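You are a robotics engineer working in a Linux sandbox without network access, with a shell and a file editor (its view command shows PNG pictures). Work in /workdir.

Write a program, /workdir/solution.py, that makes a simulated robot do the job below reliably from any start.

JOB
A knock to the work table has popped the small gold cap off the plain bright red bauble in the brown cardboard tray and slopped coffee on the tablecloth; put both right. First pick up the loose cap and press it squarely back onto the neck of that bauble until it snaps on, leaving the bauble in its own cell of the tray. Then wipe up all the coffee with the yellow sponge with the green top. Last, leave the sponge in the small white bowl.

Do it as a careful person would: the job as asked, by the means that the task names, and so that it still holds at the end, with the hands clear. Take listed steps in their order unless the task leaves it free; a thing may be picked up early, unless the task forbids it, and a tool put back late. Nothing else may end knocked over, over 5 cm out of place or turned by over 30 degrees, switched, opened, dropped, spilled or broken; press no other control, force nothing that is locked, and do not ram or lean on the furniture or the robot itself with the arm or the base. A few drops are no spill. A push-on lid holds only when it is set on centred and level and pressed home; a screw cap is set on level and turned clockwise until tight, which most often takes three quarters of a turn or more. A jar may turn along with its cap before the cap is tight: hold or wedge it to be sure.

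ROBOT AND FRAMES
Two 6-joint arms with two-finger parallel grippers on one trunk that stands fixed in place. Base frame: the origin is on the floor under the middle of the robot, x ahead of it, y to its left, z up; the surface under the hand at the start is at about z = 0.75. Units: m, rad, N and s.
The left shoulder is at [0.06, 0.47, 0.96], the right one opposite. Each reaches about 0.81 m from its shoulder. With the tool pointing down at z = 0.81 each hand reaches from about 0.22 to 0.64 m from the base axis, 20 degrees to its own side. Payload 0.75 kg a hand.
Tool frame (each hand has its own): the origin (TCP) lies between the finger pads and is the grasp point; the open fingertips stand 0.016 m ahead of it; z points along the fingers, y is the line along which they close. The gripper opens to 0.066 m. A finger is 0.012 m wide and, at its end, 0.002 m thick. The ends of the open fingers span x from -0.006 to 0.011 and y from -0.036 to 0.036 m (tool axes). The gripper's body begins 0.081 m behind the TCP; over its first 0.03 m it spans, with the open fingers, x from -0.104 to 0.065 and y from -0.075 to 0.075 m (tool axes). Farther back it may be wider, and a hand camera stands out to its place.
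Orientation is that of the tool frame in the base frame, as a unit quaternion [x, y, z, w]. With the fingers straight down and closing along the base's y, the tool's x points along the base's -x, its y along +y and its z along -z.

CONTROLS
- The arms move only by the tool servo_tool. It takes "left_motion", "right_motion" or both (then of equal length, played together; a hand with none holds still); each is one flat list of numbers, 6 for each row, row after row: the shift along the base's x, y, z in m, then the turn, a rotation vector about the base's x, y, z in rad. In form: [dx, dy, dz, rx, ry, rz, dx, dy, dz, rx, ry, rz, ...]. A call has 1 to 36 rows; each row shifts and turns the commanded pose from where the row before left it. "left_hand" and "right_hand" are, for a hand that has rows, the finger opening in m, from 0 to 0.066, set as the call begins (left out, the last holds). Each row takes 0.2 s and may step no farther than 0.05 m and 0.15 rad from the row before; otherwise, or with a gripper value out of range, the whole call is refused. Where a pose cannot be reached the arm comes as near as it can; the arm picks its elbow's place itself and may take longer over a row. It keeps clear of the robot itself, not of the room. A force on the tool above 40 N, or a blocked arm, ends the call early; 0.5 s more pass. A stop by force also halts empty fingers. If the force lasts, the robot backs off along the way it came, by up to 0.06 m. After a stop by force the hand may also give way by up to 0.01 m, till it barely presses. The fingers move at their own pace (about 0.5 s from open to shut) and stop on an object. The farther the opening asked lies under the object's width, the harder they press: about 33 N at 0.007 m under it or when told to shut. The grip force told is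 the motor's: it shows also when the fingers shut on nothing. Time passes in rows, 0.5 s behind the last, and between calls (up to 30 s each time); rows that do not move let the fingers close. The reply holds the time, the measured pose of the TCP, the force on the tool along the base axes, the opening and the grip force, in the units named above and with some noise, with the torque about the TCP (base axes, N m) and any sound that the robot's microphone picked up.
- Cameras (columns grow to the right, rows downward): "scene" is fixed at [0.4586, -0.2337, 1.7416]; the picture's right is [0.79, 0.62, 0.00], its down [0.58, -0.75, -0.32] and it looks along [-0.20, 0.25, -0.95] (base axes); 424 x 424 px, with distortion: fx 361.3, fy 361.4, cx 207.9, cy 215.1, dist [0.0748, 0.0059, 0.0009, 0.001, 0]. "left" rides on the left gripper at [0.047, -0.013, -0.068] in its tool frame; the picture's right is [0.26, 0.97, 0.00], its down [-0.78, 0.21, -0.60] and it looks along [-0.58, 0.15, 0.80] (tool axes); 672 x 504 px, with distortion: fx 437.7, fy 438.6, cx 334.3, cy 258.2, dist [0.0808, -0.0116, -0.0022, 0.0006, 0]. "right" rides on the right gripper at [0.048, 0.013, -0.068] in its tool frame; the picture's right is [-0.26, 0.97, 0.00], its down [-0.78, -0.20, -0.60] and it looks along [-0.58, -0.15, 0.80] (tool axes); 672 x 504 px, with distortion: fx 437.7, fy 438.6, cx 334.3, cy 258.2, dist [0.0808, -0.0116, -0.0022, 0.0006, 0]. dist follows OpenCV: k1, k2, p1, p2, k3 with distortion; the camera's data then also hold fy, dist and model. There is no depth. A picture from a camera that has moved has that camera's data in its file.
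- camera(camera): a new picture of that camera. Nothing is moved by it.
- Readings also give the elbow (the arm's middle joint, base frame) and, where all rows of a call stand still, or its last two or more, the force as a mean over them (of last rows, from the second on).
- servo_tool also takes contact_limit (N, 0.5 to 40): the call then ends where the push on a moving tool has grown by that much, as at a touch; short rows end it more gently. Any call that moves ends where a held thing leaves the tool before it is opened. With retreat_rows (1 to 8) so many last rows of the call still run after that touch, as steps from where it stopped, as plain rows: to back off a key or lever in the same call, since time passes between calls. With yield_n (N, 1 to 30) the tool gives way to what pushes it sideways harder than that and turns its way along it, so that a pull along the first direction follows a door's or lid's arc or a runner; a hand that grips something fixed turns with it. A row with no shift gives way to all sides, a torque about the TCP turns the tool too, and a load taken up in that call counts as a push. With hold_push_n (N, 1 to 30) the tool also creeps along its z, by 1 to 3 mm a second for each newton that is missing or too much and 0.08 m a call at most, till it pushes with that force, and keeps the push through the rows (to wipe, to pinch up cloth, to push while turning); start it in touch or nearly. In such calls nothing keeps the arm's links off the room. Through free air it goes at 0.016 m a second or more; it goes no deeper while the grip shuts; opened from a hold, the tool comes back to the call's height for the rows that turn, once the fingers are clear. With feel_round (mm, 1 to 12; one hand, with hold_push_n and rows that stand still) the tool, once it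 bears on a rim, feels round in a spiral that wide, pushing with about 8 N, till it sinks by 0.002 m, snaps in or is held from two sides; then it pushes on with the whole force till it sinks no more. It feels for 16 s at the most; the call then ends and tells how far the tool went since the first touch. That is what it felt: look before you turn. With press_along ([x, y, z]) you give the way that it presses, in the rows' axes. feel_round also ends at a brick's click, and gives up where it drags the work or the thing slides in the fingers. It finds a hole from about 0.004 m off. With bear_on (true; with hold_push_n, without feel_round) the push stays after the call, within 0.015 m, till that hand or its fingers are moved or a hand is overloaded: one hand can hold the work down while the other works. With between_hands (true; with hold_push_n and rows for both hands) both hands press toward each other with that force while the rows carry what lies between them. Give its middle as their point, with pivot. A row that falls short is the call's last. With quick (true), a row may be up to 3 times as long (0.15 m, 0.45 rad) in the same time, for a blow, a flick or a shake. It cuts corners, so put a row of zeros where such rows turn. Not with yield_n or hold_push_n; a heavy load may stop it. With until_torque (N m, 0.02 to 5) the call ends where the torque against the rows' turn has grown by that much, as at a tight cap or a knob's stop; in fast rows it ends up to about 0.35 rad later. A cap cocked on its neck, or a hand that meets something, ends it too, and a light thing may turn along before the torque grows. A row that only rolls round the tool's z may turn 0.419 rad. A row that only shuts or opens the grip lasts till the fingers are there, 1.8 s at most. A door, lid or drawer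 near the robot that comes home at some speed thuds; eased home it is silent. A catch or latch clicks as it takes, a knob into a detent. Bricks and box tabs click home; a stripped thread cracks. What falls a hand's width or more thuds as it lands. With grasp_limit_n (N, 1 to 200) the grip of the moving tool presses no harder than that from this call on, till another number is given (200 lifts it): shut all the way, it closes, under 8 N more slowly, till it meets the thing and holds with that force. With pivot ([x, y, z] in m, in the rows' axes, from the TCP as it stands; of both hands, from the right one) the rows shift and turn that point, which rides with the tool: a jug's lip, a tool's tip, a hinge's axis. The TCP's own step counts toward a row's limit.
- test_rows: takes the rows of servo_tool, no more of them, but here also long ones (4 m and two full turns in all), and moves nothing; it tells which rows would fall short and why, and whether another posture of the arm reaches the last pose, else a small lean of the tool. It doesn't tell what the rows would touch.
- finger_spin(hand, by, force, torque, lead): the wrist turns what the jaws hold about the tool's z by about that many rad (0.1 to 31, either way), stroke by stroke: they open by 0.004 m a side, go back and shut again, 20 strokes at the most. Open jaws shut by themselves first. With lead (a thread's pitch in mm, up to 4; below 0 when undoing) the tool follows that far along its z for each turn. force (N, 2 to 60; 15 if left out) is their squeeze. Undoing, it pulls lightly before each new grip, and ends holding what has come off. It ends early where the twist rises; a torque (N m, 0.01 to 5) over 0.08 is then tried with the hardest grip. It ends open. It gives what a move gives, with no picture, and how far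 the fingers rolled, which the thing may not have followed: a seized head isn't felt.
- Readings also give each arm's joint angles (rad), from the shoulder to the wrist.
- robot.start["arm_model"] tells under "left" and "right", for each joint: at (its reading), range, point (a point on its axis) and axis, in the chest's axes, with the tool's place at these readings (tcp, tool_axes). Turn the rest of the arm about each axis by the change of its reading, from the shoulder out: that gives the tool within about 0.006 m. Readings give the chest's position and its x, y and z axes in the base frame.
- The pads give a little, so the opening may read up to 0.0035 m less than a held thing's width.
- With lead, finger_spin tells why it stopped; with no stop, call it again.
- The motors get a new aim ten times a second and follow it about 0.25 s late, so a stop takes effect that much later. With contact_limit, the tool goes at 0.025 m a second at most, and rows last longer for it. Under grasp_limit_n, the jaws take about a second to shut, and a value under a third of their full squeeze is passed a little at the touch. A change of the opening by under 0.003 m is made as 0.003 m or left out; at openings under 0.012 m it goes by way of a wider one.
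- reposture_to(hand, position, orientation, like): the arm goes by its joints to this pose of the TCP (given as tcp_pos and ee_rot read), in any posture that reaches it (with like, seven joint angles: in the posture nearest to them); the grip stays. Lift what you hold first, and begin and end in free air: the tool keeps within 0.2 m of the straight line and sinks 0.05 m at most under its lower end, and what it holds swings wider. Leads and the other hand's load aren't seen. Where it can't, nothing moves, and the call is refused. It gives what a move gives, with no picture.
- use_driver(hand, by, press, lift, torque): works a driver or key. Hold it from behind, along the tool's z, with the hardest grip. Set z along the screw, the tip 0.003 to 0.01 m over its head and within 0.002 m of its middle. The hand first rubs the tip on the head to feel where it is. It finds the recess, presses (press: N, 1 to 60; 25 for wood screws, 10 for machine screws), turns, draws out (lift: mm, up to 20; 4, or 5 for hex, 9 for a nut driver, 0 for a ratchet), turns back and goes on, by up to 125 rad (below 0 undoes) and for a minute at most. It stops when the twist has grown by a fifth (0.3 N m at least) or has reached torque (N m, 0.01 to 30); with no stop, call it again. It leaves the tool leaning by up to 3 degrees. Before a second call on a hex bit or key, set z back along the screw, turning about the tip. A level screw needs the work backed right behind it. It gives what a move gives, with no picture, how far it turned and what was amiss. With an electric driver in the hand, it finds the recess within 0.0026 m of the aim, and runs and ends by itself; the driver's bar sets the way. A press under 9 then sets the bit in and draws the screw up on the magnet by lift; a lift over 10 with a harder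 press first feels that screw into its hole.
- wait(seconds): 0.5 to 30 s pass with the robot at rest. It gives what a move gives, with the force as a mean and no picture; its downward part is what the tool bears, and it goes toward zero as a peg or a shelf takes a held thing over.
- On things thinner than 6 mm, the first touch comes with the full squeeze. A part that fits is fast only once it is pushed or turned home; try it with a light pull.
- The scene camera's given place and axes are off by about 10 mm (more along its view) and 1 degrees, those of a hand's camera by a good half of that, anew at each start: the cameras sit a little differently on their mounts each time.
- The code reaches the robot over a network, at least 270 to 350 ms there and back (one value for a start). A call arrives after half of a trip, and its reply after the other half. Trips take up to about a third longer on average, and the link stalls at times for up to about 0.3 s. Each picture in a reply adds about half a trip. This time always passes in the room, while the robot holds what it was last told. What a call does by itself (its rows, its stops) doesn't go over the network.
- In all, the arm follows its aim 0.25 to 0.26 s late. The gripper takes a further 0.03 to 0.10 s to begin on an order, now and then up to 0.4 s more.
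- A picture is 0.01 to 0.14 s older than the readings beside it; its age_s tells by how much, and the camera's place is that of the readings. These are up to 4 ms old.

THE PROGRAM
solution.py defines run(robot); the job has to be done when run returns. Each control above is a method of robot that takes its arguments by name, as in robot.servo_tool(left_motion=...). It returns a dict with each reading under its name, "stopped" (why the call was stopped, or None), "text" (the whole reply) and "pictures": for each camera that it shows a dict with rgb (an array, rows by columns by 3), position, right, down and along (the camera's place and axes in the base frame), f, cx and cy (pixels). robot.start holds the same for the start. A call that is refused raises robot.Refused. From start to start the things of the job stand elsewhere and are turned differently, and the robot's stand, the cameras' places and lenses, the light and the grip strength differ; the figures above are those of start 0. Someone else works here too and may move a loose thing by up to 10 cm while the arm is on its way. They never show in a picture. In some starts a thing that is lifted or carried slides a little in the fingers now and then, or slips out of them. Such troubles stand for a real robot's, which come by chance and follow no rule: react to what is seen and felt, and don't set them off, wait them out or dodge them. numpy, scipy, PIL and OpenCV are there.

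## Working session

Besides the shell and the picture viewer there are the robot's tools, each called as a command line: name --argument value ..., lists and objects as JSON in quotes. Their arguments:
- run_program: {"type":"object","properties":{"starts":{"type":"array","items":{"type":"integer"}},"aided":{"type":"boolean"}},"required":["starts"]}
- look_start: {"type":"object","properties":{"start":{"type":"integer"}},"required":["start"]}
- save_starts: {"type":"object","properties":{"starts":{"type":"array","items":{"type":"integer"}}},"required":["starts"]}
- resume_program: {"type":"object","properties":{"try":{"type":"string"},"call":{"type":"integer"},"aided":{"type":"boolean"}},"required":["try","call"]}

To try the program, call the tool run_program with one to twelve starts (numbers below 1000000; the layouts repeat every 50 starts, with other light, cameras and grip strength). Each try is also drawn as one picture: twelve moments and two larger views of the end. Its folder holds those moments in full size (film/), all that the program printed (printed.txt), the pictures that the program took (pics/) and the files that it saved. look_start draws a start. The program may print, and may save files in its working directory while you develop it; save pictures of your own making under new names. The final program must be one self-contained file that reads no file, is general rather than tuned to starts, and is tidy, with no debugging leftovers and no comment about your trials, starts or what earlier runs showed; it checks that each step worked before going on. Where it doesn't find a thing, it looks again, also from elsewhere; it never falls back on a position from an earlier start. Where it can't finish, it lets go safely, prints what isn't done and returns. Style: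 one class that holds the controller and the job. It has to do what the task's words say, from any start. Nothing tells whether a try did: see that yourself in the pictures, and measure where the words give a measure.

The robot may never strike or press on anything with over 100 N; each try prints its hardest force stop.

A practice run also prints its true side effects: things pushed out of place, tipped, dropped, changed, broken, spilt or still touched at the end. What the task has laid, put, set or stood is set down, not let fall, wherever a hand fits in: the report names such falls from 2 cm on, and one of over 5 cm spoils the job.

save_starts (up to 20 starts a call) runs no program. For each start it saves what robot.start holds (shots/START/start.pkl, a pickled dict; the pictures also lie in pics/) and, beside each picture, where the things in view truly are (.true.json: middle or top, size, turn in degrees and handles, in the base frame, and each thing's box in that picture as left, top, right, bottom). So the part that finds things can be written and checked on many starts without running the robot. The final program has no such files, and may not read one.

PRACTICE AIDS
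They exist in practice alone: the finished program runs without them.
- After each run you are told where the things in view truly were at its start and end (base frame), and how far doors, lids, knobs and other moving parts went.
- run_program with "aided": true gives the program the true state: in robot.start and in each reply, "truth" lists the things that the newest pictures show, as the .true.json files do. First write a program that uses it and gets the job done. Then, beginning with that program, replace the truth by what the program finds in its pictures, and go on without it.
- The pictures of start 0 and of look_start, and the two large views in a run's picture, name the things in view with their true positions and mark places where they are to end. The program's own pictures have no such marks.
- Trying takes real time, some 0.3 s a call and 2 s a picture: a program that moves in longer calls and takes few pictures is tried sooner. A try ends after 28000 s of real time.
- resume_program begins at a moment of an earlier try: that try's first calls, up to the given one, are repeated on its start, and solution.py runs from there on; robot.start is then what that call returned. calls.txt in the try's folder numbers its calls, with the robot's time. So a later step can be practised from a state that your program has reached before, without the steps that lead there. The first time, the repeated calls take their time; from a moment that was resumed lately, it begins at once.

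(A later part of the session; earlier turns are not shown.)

```bash
cd /workdir && ls && wc -l src/*.py && cat build.sh && cat src/00_head.py src/05_init.py src/10_geom.py
```

```text
an1.py
an2.py
an3.py
an4.py
an5.py
an6.py
base.py
build.sh
dev.py
devall.py
devbase.py
devcap.py
devprobe.py
devres.py
devres2.py
devrun.py
devsp.py
devtouch.py
devx.py
final_v1.py
fing1.py
fing2.py
geo.py
job.py
kin.py
lg.sh
main.py
mont.py
over.py
pics
runs
sheet.py
sheet2.py
shots
solution.py
src
start0
t1.py
t10.py
t11.py
t12.py
t13.py
t14.py
t15.py
t16.py
t17.py
t18.py
t19.py
t2.py
t20.py
t21.py
t22.py
t23.py
t24.py
t25.py
t26.py
t27.py
t28.py
t29.py
t3.py
t30.py
t31.py
t4.py
t5.py
t6.py
t7.py
t8.py
t9.py
t_cof.py
t_cof2.py
t_dset.py
t_filled.py
t_lean.py
t_near.py
t_neck.py
t_neck2.py
t_put.py
t_reach.py
t_str.py
t_vis.py
tab.py
tmp
vw.py
   56 src/00_head.py
   46 src/05_init.py
   88 src/10_geom.py
  190 src/15_arm.py
  130 src/20_calib.py
  146 src/25_plan.py
  150 src/30_close.py
   44 src/32_held.py
   71 src/34_sponge_fit.py
   82 src/38_seek.py
  219 src/40_cap.py
  329 src/50_sponge.py
 1551 total
#!/bin/bash
cd /workdir; cat src/*.py > job.py; if [ -n "$1" ]; then cat job.py $1 > solution.py; fi
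"""Cap the red bauble, wipe up the coffee and leave the sponge in the bowl."""
from itertools import chain, cycle
from types import SimpleNamespace

import cv2
import numpy as np
from scipy.ndimage import binary_closing, binary_fill_holes, gaussian_filter, map_coordinates
from scipy.optimize import least_squares
from scipy.spatial import cKDTree
from scipy.spatial.transform import Rotation

UP = np.array([0.0, 0.0, 1.0])
AHEAD = np.array([1.0, 0.0, 0.0])
NOWHERE = np.zeros(3)
DOWNWARD = np.diag([-1.0, 1.0, -1.0])
JOINTS = [0, 1, 3, 4, 5, 6]
TABLE_Z = 0.75

# The fingers in the tool frame; y counts outward from a pad's face.
TIP = np.array([0.0036, 0.0, 0.016])
FINGER_EDGES = (
    ((0.0095, 0.0042, 0.0110), (0.0142, 0.0142, -0.0120)),
    ((0.0072, -0.0001, 0.0160), (0.0000, -0.0001, 0.0160)),
    ((-0.0020, 0.0001, 0.0140), (-0.0129, 0.0031, -0.0160)),
)
PLAY = np.array([0.003, 0.015, 0.009, 0.003, 0.005, 0.003])
STIFFNESS = np.array([120.0, 200.0, 260.0, 40.0, 37.0, 40.0])
OPEN = 0.066
REACH = 0.59
TRAVEL_Z = 0.88
OUTLOOKS = ((0.28, 0.45), (0.28, 0.3), (0.4, 0.3), (0.4, 0.15), (0.28, 0.15), (0.28, 0.0), (0.4, 0.0))

CAP_RADIUS = 0.008
CAP_HEIGHT = 0.0085
PETAL_RADIUS = 0.009
PETAL_DROP = 0.003
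BALL_RADIUS = 0.030
BALL_Z = 0.784
NECK_RISE = 0.035
CROWN_RISE = 0.033
NECK_RADIUS = 0.0066
BORE_RADIUS = 0.00615
AIMS = [(x, 0.0, 0.0) for x in (-0.0008, -0.0008, -0.0015, 0.0, -0.0008, 0.0007, -0.0022)]
SPONGE = (0.093, 0.0632, 0.032)
SPONGE_CORNER = 0.008
SPONGE_HOLD = 0.008
SQUEEZE = 0.030
OVERHANG = 0.024
BOWL_RADIUS = 0.050
BOWL_HEIGHT = 0.049
BOWL_LEEWAY = 0.066


class Job:
    """The controller of both arms and the steps of the job."""

    def __init__(self, robot):
        self.robot = robot
        self.now = dict(robot.start)
        self.arms = {hand: self.make_arm(hand) for hand in ("left", "right")}
        self.ball = self.arms["left"].tcp
        self.cap = None
        self.aims = cycle(np.array(AIMS))
        self.table = None
        self.bowl = None
        self.snapped = False

    def run(self):
        steps = {"the cap is not on the bauble": self.cap_bauble,
                 "the coffee is not all wiped up": self.wipe_up,
                 "the sponge is not in the bowl": self.stow_sponge,
                 "the hands are not clear": self.clear_hands}
        undone = []
        for failure, step in steps.items():
            try:
                step()
            except (RuntimeError, ValueError, cv2.error, self.robot.Refused) as trouble:
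                undone.append(f"{failure} ({trouble})")
        print("Not done: " + "; ".join(undone) if undone else "Done: cap on, coffee wiped up, sponge in the bowl.")

    def clear_hands(self):
        """Set down on bare cloth whatever is still held, and stand aside."""
        for hand, arm in self.arms.items():
            if arm.laden:
                self.lose_aim(hand)
                self.set_down(hand, self.pose(hand)[0])
            self.stand_aside(hand)

    def make_arm(self, hand):
        start = self.robot.start
        model, chest = start["arm_model"][hand], np.array(start["chest position"])
        position, axes = self.reading(hand)
        view = self.as_view(start["pictures"][hand])
        mount = (axes.T @ view.axes, (view.eye - position) @ axes)
        return SimpleNamespace(
            zero=np.array(model["at"])[JOINTS], points=np.array(model["point"])[JOINTS] + chest,
            hinges=self.unit(np.array(model["axis"])[JOINTS]), tcp=np.array(model["tcp"]) + chest,
            tool=Rotation.from_matrix(np.array(model["tool_axes"]).T).as_matrix(),
            aim=(position, axes), lag=np.c_[np.zeros(6), PLAY],
            doubt=np.tile(np.diag([0.008, 0.002]) ** 2, (6, 1, 1)),
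            given_mount=mount, mount=mount, mount_views=[], fix=np.eye(3), laden=False)

    # ------------------------------------------------------------ geometry

    @staticmethod
    def turn(vector):
        return Rotation.from_rotvec(vector).as_matrix()

    @staticmethod
    def turn_of(matrix):
        return Rotation.from_matrix(matrix).as_rotvec()

    @staticmethod
    def unit(vector):
        vector = np.asarray(vector, float)
        return vector / np.maximum(np.linalg.norm(vector, axis=-1, keepdims=True), 1e-12)

    def swing(self, source, goal):
        """The shortest turn that takes one direction to another."""
        source, goal = self.unit(source), self.unit(goal)
        axis = np.cross(source, goal)
        return self.turn(self.unit(axis) * np.arctan2(np.linalg.norm(axis), source @ goal))

    def ring(self, centre, axis, radius, count=48):
        angle = np.linspace(0, 2 * np.pi, count, endpoint=False)
        flat = np.c_[np.cos(angle), np.sin(angle), np.zeros(count)]
        return centre + radius * flat @ self.swing(UP, axis).T

    @staticmethod
    def as_view(picture):
        lens = np.array([[picture["f"], 0, picture["cx"]],
                         [0, picture.get("fy", picture["f"]), picture["cy"]], [0, 0, 1.0]])
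        axes = np.array([picture["right"], picture["down"], picture["along"]], float).T
        return SimpleNamespace(rgb=np.asarray(picture["rgb"]), lens=lens,
                               dist=np.array(picture.get("dist", np.zeros(5)), float),
                               axes=Rotation.from_matrix(axes).as_matrix(),
                               eye=np.array(picture["position"], float))

    @staticmethod
    def pixels(view, points):
        local = (np.asarray(points, float) - view.eye) @ view.axes
        depth = np.maximum(local[..., 2], 1e-3)
        x, y = np.clip(local[..., 0] / depth, -2, 2), np.clip(local[..., 1] / depth, -2, 2)
        k1, k2, p1, p2, k3 = view.dist
        r2 = x * x + y * y
        bounded = np.minimum(r2, 2.0)
        gain = 1 + bounded * (k1 + bounded * (k2 + bounded * k3))
        bent = np.stack([x * gain + 2 * p1 * x * y + p2 * (r2 + 2 * x * x),
                         y * gain + 2 * p2 * x * y + p1 * (r2 + 2 * y * y)], -1)
        return bent * np.diag(view.lens)[:2] + view.lens[:2, 2]

    def rays(self, view, pixels):
        flat = cv2.undistortPoints(np.array(pixels, float).reshape(-1, 1, 2), view.lens, view.dist)[:, 0]
        return self.unit(np.c_[flat, np.ones(len(flat))]) @ view.axes.T

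    @staticmethod
    def sample(image, pixels):
        return map_coordinates(image, [pixels[..., 1], pixels[..., 0]], order=1, mode="nearest")

    @staticmethod
    def in_picture(view, pixels, margin=0):
        rows, columns = view.rgb.shape[:2]
        return np.all((pixels >= margin) & (pixels <= [columns - 1 - margin, rows - 1 - margin]), axis=-1)

    def seek_edges(self, image, pixels, normals, reach):
        """Where the image rises most steeply along each normal, and how steeply."""
        steps = np.arange(-reach - 1.5, reach + 1.51, 0.25)
        profile = self.sample(image, pixels[:, None] + steps[None, :, None] * normals[:, None])
        slope = np.gradient(profile, 0.25, axis=1)
        peak = np.where(np.abs(steps) <= reach, slope, -np.inf).argmax(1)
        steepest = slope[np.arange(len(peak)), peak]
        weight = np.maximum(slope - 0.5 * steepest[:, None], 0) * (np.abs(steps - steps[peak, None]) <= 1.5)
        offset = (weight * steps).sum(1) / np.maximum(weight.sum(1), 1e-9)
        return pixels + offset[:, None] * normals, steepest

    def outward(self, outline):
        """The outward normals of a closed, convex outline."""
        along = np.roll(outline, -1, 0) - np.roll(outline, 1, 0)
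        normals = self.unit(along[:, ::-1] * [1, -1])
        return normals * np.sign(np.sum(normals * (outline - outline.mean(0))))

    @staticmethod
    def blobs(mask, least, gap=3):
        """The connected parts of a mask as lists of pixels, the largest first."""
        kernel = cv2.getStructuringElement(cv2.MORPH_ELLIPSE, (gap, gap))
        joined = cv2.morphologyEx(mask.astype(np.uint8), cv2.MORPH_CLOSE, kernel)
        count, labels, stats, _ = cv2.connectedComponentsWithStats(joined)
        order = sorted(range(1, count), key=lambda i: -stats[i, 4])
        return [np.argwhere(labels == i)[:, ::-1].astype(float) for i in order if stats[i, 4] >= least]
```

```bash
cd /workdir && cat src/15_arm.py src/20_calib.py src/25_plan.py
```

```text
    # ------------------------------------------------------------- the arms

    def reading(self, hand):
        return (np.array(self.now[hand + "_tcp_pos"], float),
                Rotation.from_quat(self.now[hand + "_ee_rot"]).as_matrix())

    def pose(self, hand):
        """The fingertips' middle and the tool's axes, with the lean that the camera has shown."""
        position, axes = self.reading(hand)
        axes = self.arms[hand].fix @ axes
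        return position + axes @ TIP, axes

    def opening(self, hand):
        return self.now[hand + "_grip_width"]

    def forward(self, arm, angles):
        rotation, shift, hinges, points = np.eye(3), np.zeros(3), [], []
        for hinge, point, angle in zip(arm.hinges, arm.points, angles - arm.zero):
            hinge, point = rotation @ hinge, rotation @ point + shift
            step = self.turn(hinge * angle)
            rotation, shift = step @ rotation, step @ (shift - point) + point
            hinges.append(hinge)
            points.append(point)
        position = rotation @ arm.tcp + shift
        jacobian = np.vstack([np.cross(hinges, position - np.array(points)).T, np.array(hinges).T])
        return position, rotation @ arm.tool, jacobian

    def inverse(self, arm, position, axes, angles):
        for _ in range(12):
            here, facing, jacobian = self.forward(arm, angles)
            error = np.r_[position - here, self.turn_of(axes @ facing.T)]
            if np.abs(error).max() < 1e-6:
                break
            step = np.linalg.solve(jacobian.T @ jacobian + 1e-6 * np.eye(6), jacobian.T @ error)
            angles = angles + np.clip(step, -0.3, 0.3)
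        return angles

    def joints(self, hand):
        coarse = np.array(self.now[hand + "_joint angles"], float)[JOINTS]
        return self.inverse(self.arms[hand], *self.reading(hand), coarse)

    def send(self, hand, aims, **options):
        """Play a list of commanded poses; False if the robot ended the call early."""
        arm = self.arms[hand]
        rows = []
        for position, axes in aims:
            step = np.r_[position - arm.aim[0], self.turn_of(axes @ arm.aim[1].T)]
            parts = 1 + int(max(np.linalg.norm(step[:3]) / 0.049, np.linalg.norm(step[3:]) / 0.148))
            rows += [step / parts] * parts
            arm.aim = (position, axes)
        for first in range(0, len(rows), 36):
            motion = [float(value) for value in np.ravel(rows[first:first + 36])]
            self.now.update(self.robot.servo_tool(**{hand + "_motion": motion}, **options))
            self.snapped |= "snap" in self.now["text"].partition("heard:")[2]
            if self.now["stopped"]:
                self.lose_aim(hand)
                return False
        return True

    def lose_aim(self, hand):
        """After a stop the commanded pose is known only to lie near the tool."""
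        arm = self.arms[hand]
        arm.aim = self.forward(arm, self.joints(hand) + arm.lag[:, 0])[:2]
        arm.doubt[:, 0, 0] += 0.012 ** 2

    def steer(self, hand, path, learn=True, rest=True, **options):
        """Lead the joints along a path, each command ahead of its joint by that joint's friction."""
        arm = self.arms[hand]
        first = before = self.joints(hand)
        lead, aims = np.zeros(6), []
        for angles in path:
            lead, before = np.clip(lead + (angles - before) / 0.0007, -1, 1), angles
            aims.append(self.forward(arm, angles + arm.lag[:, 0] + lead * arm.lag[:, 1])[:2])
        if rest:
            aims += [aims[-1]] * 3 + [self.forward(arm, path[-1] + arm.lag[:, 0])[:2]]
        if not self.send(hand, aims, **options):
            return False
        travel = np.abs(path[-1] - first).max()
        arm.doubt += np.diag([0.0002 + 0.03 * travel, 0.0001 + 0.002 * travel]) ** 2
        for joint, miss in enumerate(path[-1] - self.joints(hand)):
            if learn and rest and abs(lead[joint]) > 0.9 and abs(miss) < 0.1:
                sense, doubt = np.array([1.0, lead[joint]]), arm.doubt[joint]
                gain = doubt @ sense / (sense @ doubt @ sense + (0.0018 + 0.01 * travel) ** 2)
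                arm.lag[joint] += gain * miss
                doubt -= np.outer(gain, sense @ doubt)
        arm.lag = np.c_[np.clip(arm.lag[:, 0], -0.08, 0.08), np.clip(arm.lag[:, 1], 0.3 * PLAY, 1.8 * PLAY)]
        return True

    def follow(self, hand, poses, **options):
        arm, path = self.arms[hand], [self.joints(hand)]
        for tip, axes in poses:
            path.append(self.inverse(arm, tip - axes @ TIP, arm.fix.T @ axes, path[-1]))
        return self.steer(hand, path[1:], **options)

    def line(self, start, goal, step):
        """Poses along a straight way that begins and ends gently."""
        shift, turn = goal[0] - start[0], self.turn_of(goal[1] @ start[1].T)
        count = 2 + int(max(np.linalg.norm(shift) / step, np.linalg.norm(turn) / 0.09))
        shares = (1 - np.cos(np.pi * np.arange(1, count + 1) / count)) / 2
        return [(start[0] + share * shift, self.turn(share * turn) @ start[1]) for share in shares]

    def move(self, hand, tip, axes=None, step=0.025, **options):
        start = self.pose(hand)
        goal = (np.array(tip, float), start[1] if axes is None else axes)
        return self.follow(hand, self.line(start, goal, step), **options)

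    def settle(self, hand, tip, axes, tolerance, tries=5, **options):
        """Move again and again till the fingertips rest near enough to a place."""
        for _ in range(tries):
            if not self.move(hand, tip, axes, **options):
                return False
            if np.linalg.norm(self.pose(hand)[0] - tip) < tolerance:
                break
        return True

    def travel(self, hand, tip, axes=DOWNWARD, **options):
        """Go up, across above everything on the table, and down; a load that only shifts doesn't end the way."""
        goal = (np.array(tip, float), axes)
        for _ in range(4):
            stops = [self.pose(hand), goal]
            if np.linalg.norm((goal[0] - stops[0][0])[:2]) > 0.02:
                stops[1:1] = [(np.r_[place[:2], TRAVEL_Z], facing) for place, facing in stops if place[2] < TRAVEL_Z]
            poses = [pose for leg in zip(stops, stops[1:]) for pose in self.line(*leg, 0.025)]
            if self.follow(hand, poses, **options):
                return
            if "left the tool" not in self.now["stopped"]:
                break
        raise RuntimeError("the arm was stopped on its way")

    def point(self, hand, offset):
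        """The place of a point that rides with the fingertips, and how each joint moves it."""
        arm = self.arms[hand]
        position, axes, jacobian = self.forward(arm, self.joints(hand))
        lever = arm.fix @ axes @ (TIP + offset)
        return position + lever, jacobian[:3] + np.cross(jacobian[3:].T, lever).T

    def dip(self, hand, offset, height, learn=False, **options):
        """Raise or lower a point by the shoulder alone, so that friction holds the other joints still."""
        angles = self.joints(hand)
        place, jacobian = self.point(hand, offset)
        change = np.eye(6)[1] * (height - place[2]) / jacobian[2, 1]
        return self.steer(hand, [angles + share * change for share in (0.25, 0.5, 0.75, 1)], learn=learn, **options)

    def press(self, hand, force):
        """Push against a force: each joint is asked for as much more as its share of that force bends it."""
        arm = self.arms[hand]
        bend = -force @ self.point(hand, NOWHERE)[1] / STIFFNESS
        bend[1] += arm.lag[1, 1] if force.any() else 0
        goal = self.forward(arm, self.joints(hand) + arm.lag[:, 0] + bend)[:2]
        return self.send(hand, self.line(arm.aim, goal, 1.0))

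    def outreach(self, hand, place):
        """The level way from the shoulder to a place."""
        return (place - self.arms[hand].points[1]) * [1, 1, 0]

    def within(self, hand, place, reach):
        way = self.outreach(hand, place)
        return place - self.unit(way) * max(np.linalg.norm(way) - reach, 0)

    def grip(self, hand, opening, force=None):
        options = {hand + "_hand": float(opening)}
        if force:
            options["grasp_limit_n"] = force
        self.send(hand, [self.arms[hand].aim] * (7 if force else 3), **options)
        return self.opening(hand)

    def let_go(self, hand, opening=OPEN):
        self.grip(hand, opening)
        self.arms[hand].laden = False

    def look(self, camera):
        return self.placed(self.robot.camera(camera=camera)["pictures"][camera], camera)

    def placed(self, picture, camera):
        """A picture with the best known place of its camera."""
        view = self.as_view(picture)
        if camera in self.arms:
            axes, eye = self.arms[camera].given_mount
            view.read_tool = view.axes @ axes.T
            view.tcp = view.eye - view.read_tool @ eye
            view.opening = self.opening(camera)
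            self.relocate(view, camera)
        return view

    def relocate(self, view, hand):
        arm = self.arms[hand]
        view.tool = arm.fix @ view.read_tool
        view.axes = view.tool @ arm.mount[0]
        view.eye = view.tcp + view.tool @ arm.mount[1]

    # --------------------------------------------------------- calibration

    def finger_edges(self, opening, count=16):
        """Points on the fingers' outlines in the tool frame, and the way that each edge runs."""
        points, ways = [], []
        for side in (-1, 1):
            for (start, end), sense in zip(FINGER_EDGES, (-1, 1, 1)):
                edge = (np.linspace(start, end, count) + [0, opening / 2, 0]) * [1, side, 1]
                points.append(edge)
                ways.append(np.tile(self.unit(edge[-1] - edge[0]) * sense * side, (count, 1)))
        return np.vstack(points), np.vstack(ways)

    def fit_mount(self, views, axes, eye):
        """The place of a hand camera in its tool frame, from the dark fingers in its pictures."""
        greys = [gaussian_filter(view.rgb.mean(2), 0.7) for view in views]
        edges = [self.finger_edges(view.opening) for view in views]

        def camera(error):
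            return SimpleNamespace(lens=views[0].lens, dist=views[0].dist,
                                   axes=self.turn(error[:3]) @ axes, eye=eye + error[3:])

        def outline(error, points, ways):
            spots = self.pixels(camera(error), points)
            along = self.unit(self.pixels(camera(error), points + 1e-4 * ways) - spots)
            return spots, along[:, ::-1] * [-1, 1]

        error = np.zeros(6)
        for step, span, gap in ((0.0015, 13, 5.0), (0.0005, 4, 2.5)):
            shifts = error[3:] + step * (np.indices((2 * span + 1,) * 3).reshape(3, -1).T - span)
            score = -np.sum((shifts / 0.006) ** 2, axis=1) * 0.002
            for grey, (points, ways) in zip(greys, edges):
                shade = gaussian_filter(np.log(np.clip(grey, 45, 110)), gap / 2)
                normals = outline(error, points[::3], ways[::3])[1]
                spots = self.pixels(camera(np.zeros(6)), points[::3] - shifts[:, None])
                rise = self.sample(shade, spots + gap * normals) - self.sample(shade, spots - gap * normals)
                score += rise.mean(1) / len(views)
            error[3:] = shifts[score.argmax()]
        for reach in (5, 3, 2):
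            found = []
            for grey, (points, ways) in zip(greys, edges):
                spots, normals = outline(error, points, ways)
                spots, steep = self.seek_edges(grey, spots, normals, reach)
                keep = steep > 8
                found.append((points[keep], spots[keep], normals[keep]))
            points, spots, normals = (np.vstack(part) for part in zip(*found))

            def misfit(guess):
                off = np.sum((self.pixels(camera(guess), points) - spots) * normals, axis=1)
                return np.r_[off, guess[:3] * 40, guess[3:] * 20]

            error = least_squares(misfit, error, loss="soft_l1", f_scale=0.3, x_scale=0.005).x
        share = np.sum(np.abs(misfit(error)[:-6]) < 0.7) / sum(len(edge[0]) for edge in edges)
        return camera(error).axes, camera(error).eye, share

    def learn_mount(self, hand, view):
        """Refine the camera's place on its hand with one more picture of the empty fingers."""
        arm = self.arms[hand]
        if len(arm.mount_views) < 3 and not arm.laden:
            arm.mount_views.append(view)
            axes, eye, share = self.fit_mount(arm.mount_views, *arm.given_mount)
            if share > 0.3:
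                arm.mount = (axes, eye)
            else:
                arm.mount_views.pop()
            self.relocate(view, hand)

    def learn_lean(self, hand, view):
        """Correct the tool's read orientation by the upright and level edges in a picture."""
        vertical = self.find_vertical(view)
        if vertical and vertical.doubt < 0.015:
            self.arms[hand].fix = self.swing(vertical.up, UP) @ self.arms[hand].fix
            self.relocate(view, hand)

    def finger_mask(self, view, margin=4):
        """The pixels that the hand's own fingers may hide."""
        mask = np.zeros(view.rgb.shape[:2], np.uint8)
        corners = []
        for (start, end) in (FINGER_EDGES[0], FINGER_EDGES[2]):
            start, end = np.array(start), np.array(end)
            corners += [start + (end - start) * (z - start[2]) / (end[2] - start[2]) for z in (TIP[2], -0.045)]
        corners += [corners[0] * [1, 0, 1], corners[1] * [1, 0.2, 1], corners[3] + [0, 0.03, 0]]
        corners = np.array(corners)
        corners = np.linspace(corners[:, None], corners[None], 12).reshape(-1, 3)
        for side in (-1, 1):
            points = (corners + [0, view.opening / 2, 0]) * [1, side, 1]
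            spots = self.pixels(view, view.tcp + points @ view.tool.T)
            cv2.fillConvexPoly(mask, cv2.convexHull(np.round(spots).astype(np.int32)), 1)
        return cv2.dilate(mask, np.ones((2 * margin + 1,) * 2, np.uint8)) > 0

    def find_vertical(self, view):
        """The true upward direction in the view's frame, from the edges of box-shaped things."""
        grey = cv2.undistort(cv2.cvtColor(view.rgb, cv2.COLOR_RGB2GRAY), view.lens, view.dist)
        clear = cv2.undistort(np.uint8(~self.finger_mask(view)), view.lens, view.dist)
        clear = cv2.erode(clear, np.ones((9, 9), np.uint8), borderValue=0) * 1.0
        grey = (255 * np.sqrt(cv2.GaussianBlur(grey, (0, 0), 0.6) / 255.0)).astype(np.uint8)
        lines = cv2.createLineSegmentDetector().detect(grey)[0]
        if lines is None:
            return None
        ends = lines.reshape(-1, 2, 2).astype(float)
        length = np.linalg.norm(ends[:, 1] - ends[:, 0], axis=1)
        keep = (length > 22) & (self.sample(clear, ends.mean(1)) == 1)
        ends, length = ends[keep], length[keep]
        if len(ends) < 8:
            return None
        rays = np.concatenate([(ends - view.lens[:2, 2]) / np.diag(view.lens)[:2], np.ones((len(ends), 2, 1))], 2)
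        normals = self.unit(np.cross(rays[:, 0], rays[:, 1])) @ view.axes.T
        middles = self.unit(rays.mean(1)) @ view.axes.T
        noise = np.hypot(0.003, 0.3 / length)

        def misfits(frames):
            lever = np.sqrt(np.maximum(1 - (middles @ frames) ** 2, 0.02))
            return np.min(np.abs(normals @ frames) / lever, axis=-1)

        tilts = np.radians(np.indices((17, 17)).reshape(2, -1).T - 8.0)
        tilts = self.turn(np.c_[tilts, np.zeros(len(tilts))])
        best = []
        for yaw in np.radians(np.arange(90.0)):
            frames = tilts @ self.turn(UP * yaw)
            score = np.exp(-0.5 * (misfits(frames) / np.hypot(noise, 0.008)) ** 2) @ length
            best.append((score.max(), frames[score.argmax()]))
        frame = max(best, key=lambda item: item[0])[1]
        fit = least_squares(lambda turn: misfits(self.turn(turn) @ frame) / noise, np.zeros(3),
                            loss="arctan", f_scale=1.5, x_scale=0.01)
        frame = self.turn(fit.x) @ frame
        agree = misfits(frame) < 2 * noise
        family = np.argmin(np.abs(normals @ frame), axis=1)
        slopes = (np.cross(frame.T[family], normals) / noise[:, None])[agree]
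        doubt = np.sqrt(np.trace(np.linalg.inv(slopes.T @ slopes + np.eye(3))[:2, :2]))
        return SimpleNamespace(up=frame[:, 2], doubt=doubt)

    # -------------------------------------------------- finders, from above

    def plan(self, view, height, step=0.002, middle=(0.42, 0.0), reach=(0.30, 0.62)):
        """A picture redrawn on a level plane, in the base's x and y."""
        xs, ys = (np.arange(centre - half, centre + half, step) for centre, half in zip(middle, reach))
        points = np.stack(np.broadcast_arrays(xs[:, None], ys[None], height), -1)
        spots = self.pixels(view, points)
        seen = self.in_picture(view, spots, 2) & ((points - view.eye) @ view.axes[:, 2] > 0.02)
        if hasattr(view, "tcp"):
            seen &= self.sample(self.finger_mask(view) * 1.0, spots) == 0
        blur = max(0.3, 0.4 * step * view.lens[0, 0] / abs(view.eye[2] - height))
        red, green, blue = (self.sample(channel, spots) for channel in self.colours(view, blur))
        high, low = np.max([red, green, blue], 0), np.min([red, green, blue], 0)
        pale = seen & (high > 0.4) & (low > 0.8 * high)
        _, labels, stats, _ = cv2.connectedComponentsWithStats(np.uint8(pale), connectivity=4)
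        cloth = pale & (stats[labels, 4] * step ** 2 > 0.004)
        return SimpleNamespace(points=points, step=step, seen=seen, red=red, green=green, blue=blue, high=high,
                               cloth=cloth)

    @staticmethod
    def widened(plan, mask, margin):
        return cv2.distanceTransform(np.uint8(~mask), cv2.DIST_L2, 5) * plan.step <= margin

    def patches(self, plan, mask, least, gap=0.0):
        """The connected parts of a mask with their holes filled, measured in metres."""
        kernel = cv2.getStructuringElement(cv2.MORPH_ELLIPSE, (1 + 2 * round(gap / plan.step / 2),) * 2)
        joined = cv2.morphologyEx(np.uint8(mask & plan.seen), cv2.MORPH_CLOSE, kernel)
        count, labels, stats, _ = cv2.connectedComponentsWithStats(np.uint8(binary_fill_holes(joined)))
        found = []
        for label in np.flatnonzero(stats[1:, 4] * plan.step ** 2 >= least) + 1:
            inside = labels == label
            points = plan.points[inside]
            corners = cv2.boxPoints(cv2.minAreaRect(np.float32(points[:, :2]))).astype(float)
            short, long = sorted(np.diff(corners[:3], axis=0), key=np.linalg.norm)
            found.append(SimpleNamespace(
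                inside=inside, points=points, area=len(points) * plan.step ** 2,
                centre=np.r_[corners.mean(0), points[0, 2]], way=self.unit(np.r_[long, 0]),
                length=np.linalg.norm(long) + plan.step, width=np.linalg.norm(short) + plan.step))
        return found

    def around(self, plan, patch, near, far):
        return self.widened(plan, patch.inside, far) & ~self.widened(plan, patch.inside, near) & plan.seen

    @staticmethod
    def share(mask, region):
        return np.sum(mask & region) / max(region.sum(), 1)

    def spot_bauble(self, view):
        """Crimson patches of a bauble's size that lie in brown cardboard, the best first."""
        plan = self.plan(view, BALL_Z)
        red, green, blue = plan.red, plan.green, plan.blue
        crimson = (red > 0.12) & (green < 0.5 * red) & (green - blue < 0.1 * red)
        brown = (red < 0.75) & (green > 0.55 * red) & (blue < 0.85 * red)
        found = []
        for patch in self.patches(plan, crimson, 0.0009, 0.008):
            if 0.04 < patch.length < 0.072 and patch.width > 0.6 * patch.length:
                patch.score = self.share(brown, self.around(plan, patch, 0.004, 0.012))
                found.append(patch)
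        return sorted((patch for patch in found if patch.score > 0.3), key=lambda patch: -patch.score * patch.area)

    def spot_cap(self, view):
        """Small gold patches that lie on the bare cloth, the nearest to the bauble first."""
        plan = self.plan(view, TABLE_Z + 0.005, 0.0015)
        yellow = (plan.red + plan.green) / 2 - plan.blue
        gold = (yellow > 0.2 * plan.red + 0.03) & (plan.green > 0.62 * plan.red)
        found = []
        for patch in self.patches(plan, gold, 0.00007, 0.003):
            if 0.010 < patch.length < 0.029 and all(self.share(plan.cloth, self.around(plan, patch, *band)) > 0.5
                                                    for band in ((0.005, 0.012), (0.022, 0.034))):
                patch.score = np.percentile((yellow - (plan.red - plan.green))[patch.inside], 75)
                found.append(patch)
        return sorted((patch for patch in found if patch.score > 0.1),
                      key=lambda patch: np.linalg.norm(patch.centre - self.ball))

    @staticmethod
    def is_green(red, green, blue):
        return (green > 0.05) & (green > 1.3 * red) & (green > 1.12 * blue)

    @staticmethod
    def is_yellow(red, green, blue):
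        return (green > 0.2) & (green > 0.75 * red) & (green < 1.05 * red) & (blue < 0.5 * green)

    def is_sponge(self, *colours):
        return self.is_green(*colours) | self.is_yellow(*colours)

    def spot_sponge(self, view):
        """Green patches of the size of the sponge's top, lying on the cloth or on the bowl, the best first."""
        found = []
        for floor in (TABLE_Z, TABLE_Z + BOWL_HEIGHT):
            plan = self.plan(view, floor + SPONGE[2])
            found += self.patches(plan, self.is_green(plan.red, plan.green, plan.blue), 0.003, 0.004)
        for patch in found:
            patch.score = -np.hypot(patch.length - SPONGE[0], patch.width - SPONGE[1])
        return sorted((patch for patch in found if patch.score > -0.02), key=lambda patch: -patch.score)

    def spot_coffee(self, view):
        """Brown patches that lie on the bare cloth, the most coffee-like first."""
        plan = self.plan(view, TABLE_Z)
        red, green, blue = plan.red, plan.green, plan.blue
        brown = (red > 0.2) & (blue < 0.72 * red) & (green > 0.5 * red) & (green < 0.88 * red)
        found = []
        for patch in self.patches(plan, brown, 0.0008, 0.004):
            solid = patch.length < min(0.16, 2.5 * patch.width) and self.share(brown, patch.inside) > 0.55
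            if solid and self.share(plan.cloth, self.around(plan, patch, 0.005, 0.015)) > 0.6:
                patch.score = np.percentile((1 - blue / np.maximum(red, 0.01))[patch.inside], 75)
                found.append(patch)
        return sorted((patch for patch in found if patch.score > 0.45), key=lambda patch: -patch.score)

    def spot_stains(self, view, spill):
        """What is left of a spill: places near it that are browner than the cloth around."""
        plan = self.plan(view, TABLE_Z, 0.002, spill.mean(0)[:2], (0.12, 0.12))
        distance = cKDTree(spill).query(plan.points)[0]
        tint = gaussian_filter(1 - plan.blue / np.maximum(plan.red, 0.05), 0.8)
        tint -= np.median(tint[plan.cloth]) if plan.cloth.any() else 0
        found = self.patches(plan, (tint > 0.035) & (plan.high > 0.25) & (distance < 0.014), 0.00002)
        for patch in found:
            patch.score = tint[patch.inside].max()
        return found

    def spot_bowl(self, view):
        """Empty white discs of the bowl's size that brighten toward their rim all the way round, the best first."""
        plan = self.plan(view, TABLE_Z + BOWL_HEIGHT, 0.0015)
        white = plan.seen & (plan.high > 0.3) & (np.minimum(plan.green, plan.blue) > 0.8 * plan.high)
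        shade = np.float32(np.where(white, plan.green, np.nan))

        def shifted(image, spoke):
            return cv2.warpAffine(image, np.c_[np.eye(2), -spoke[1::-1] / plan.step], image.shape[::-1],
                                  borderValue=np.nan)

        spokes = self.ring(NOWHERE, UP, BOWL_RADIUS, 40)
        score, shown = np.zeros((2, *shade.shape))
        for spoke in spokes:
            rim, wall, floor = (shifted(shade, share * spoke) for share in (0.976, 0.88, 0.6))
            score += np.where(np.isnan(rim + wall + floor), 0, np.clip((rim - wall) / 0.05, -1, 1))
            shown += shifted(np.float32(plan.seen), spoke) > 0.5
        score /= np.maximum(shown, 0.8 * len(spokes))
        found = []
        for patch in self.patches(plan, score > 0.45, 0.0):
            weight = (score[patch.inside] - 0.45) ** 2
            patch.centre, patch.score = weight @ patch.points / weight.sum(), score[patch.inside].max()
            inner = plan.seen & (np.linalg.norm(plan.points - patch.centre, axis=-1) < 0.9 * BOWL_RADIUS)
            within_reach = np.linalg.norm(self.outreach("right", patch.centre)) < REACH + 0.1
            if patch.score > 0.6 and within_reach and self.share(white, inner) > 0.95:
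                found.append(patch)
        return sorted(found, key=lambda patch: -patch.score)
```

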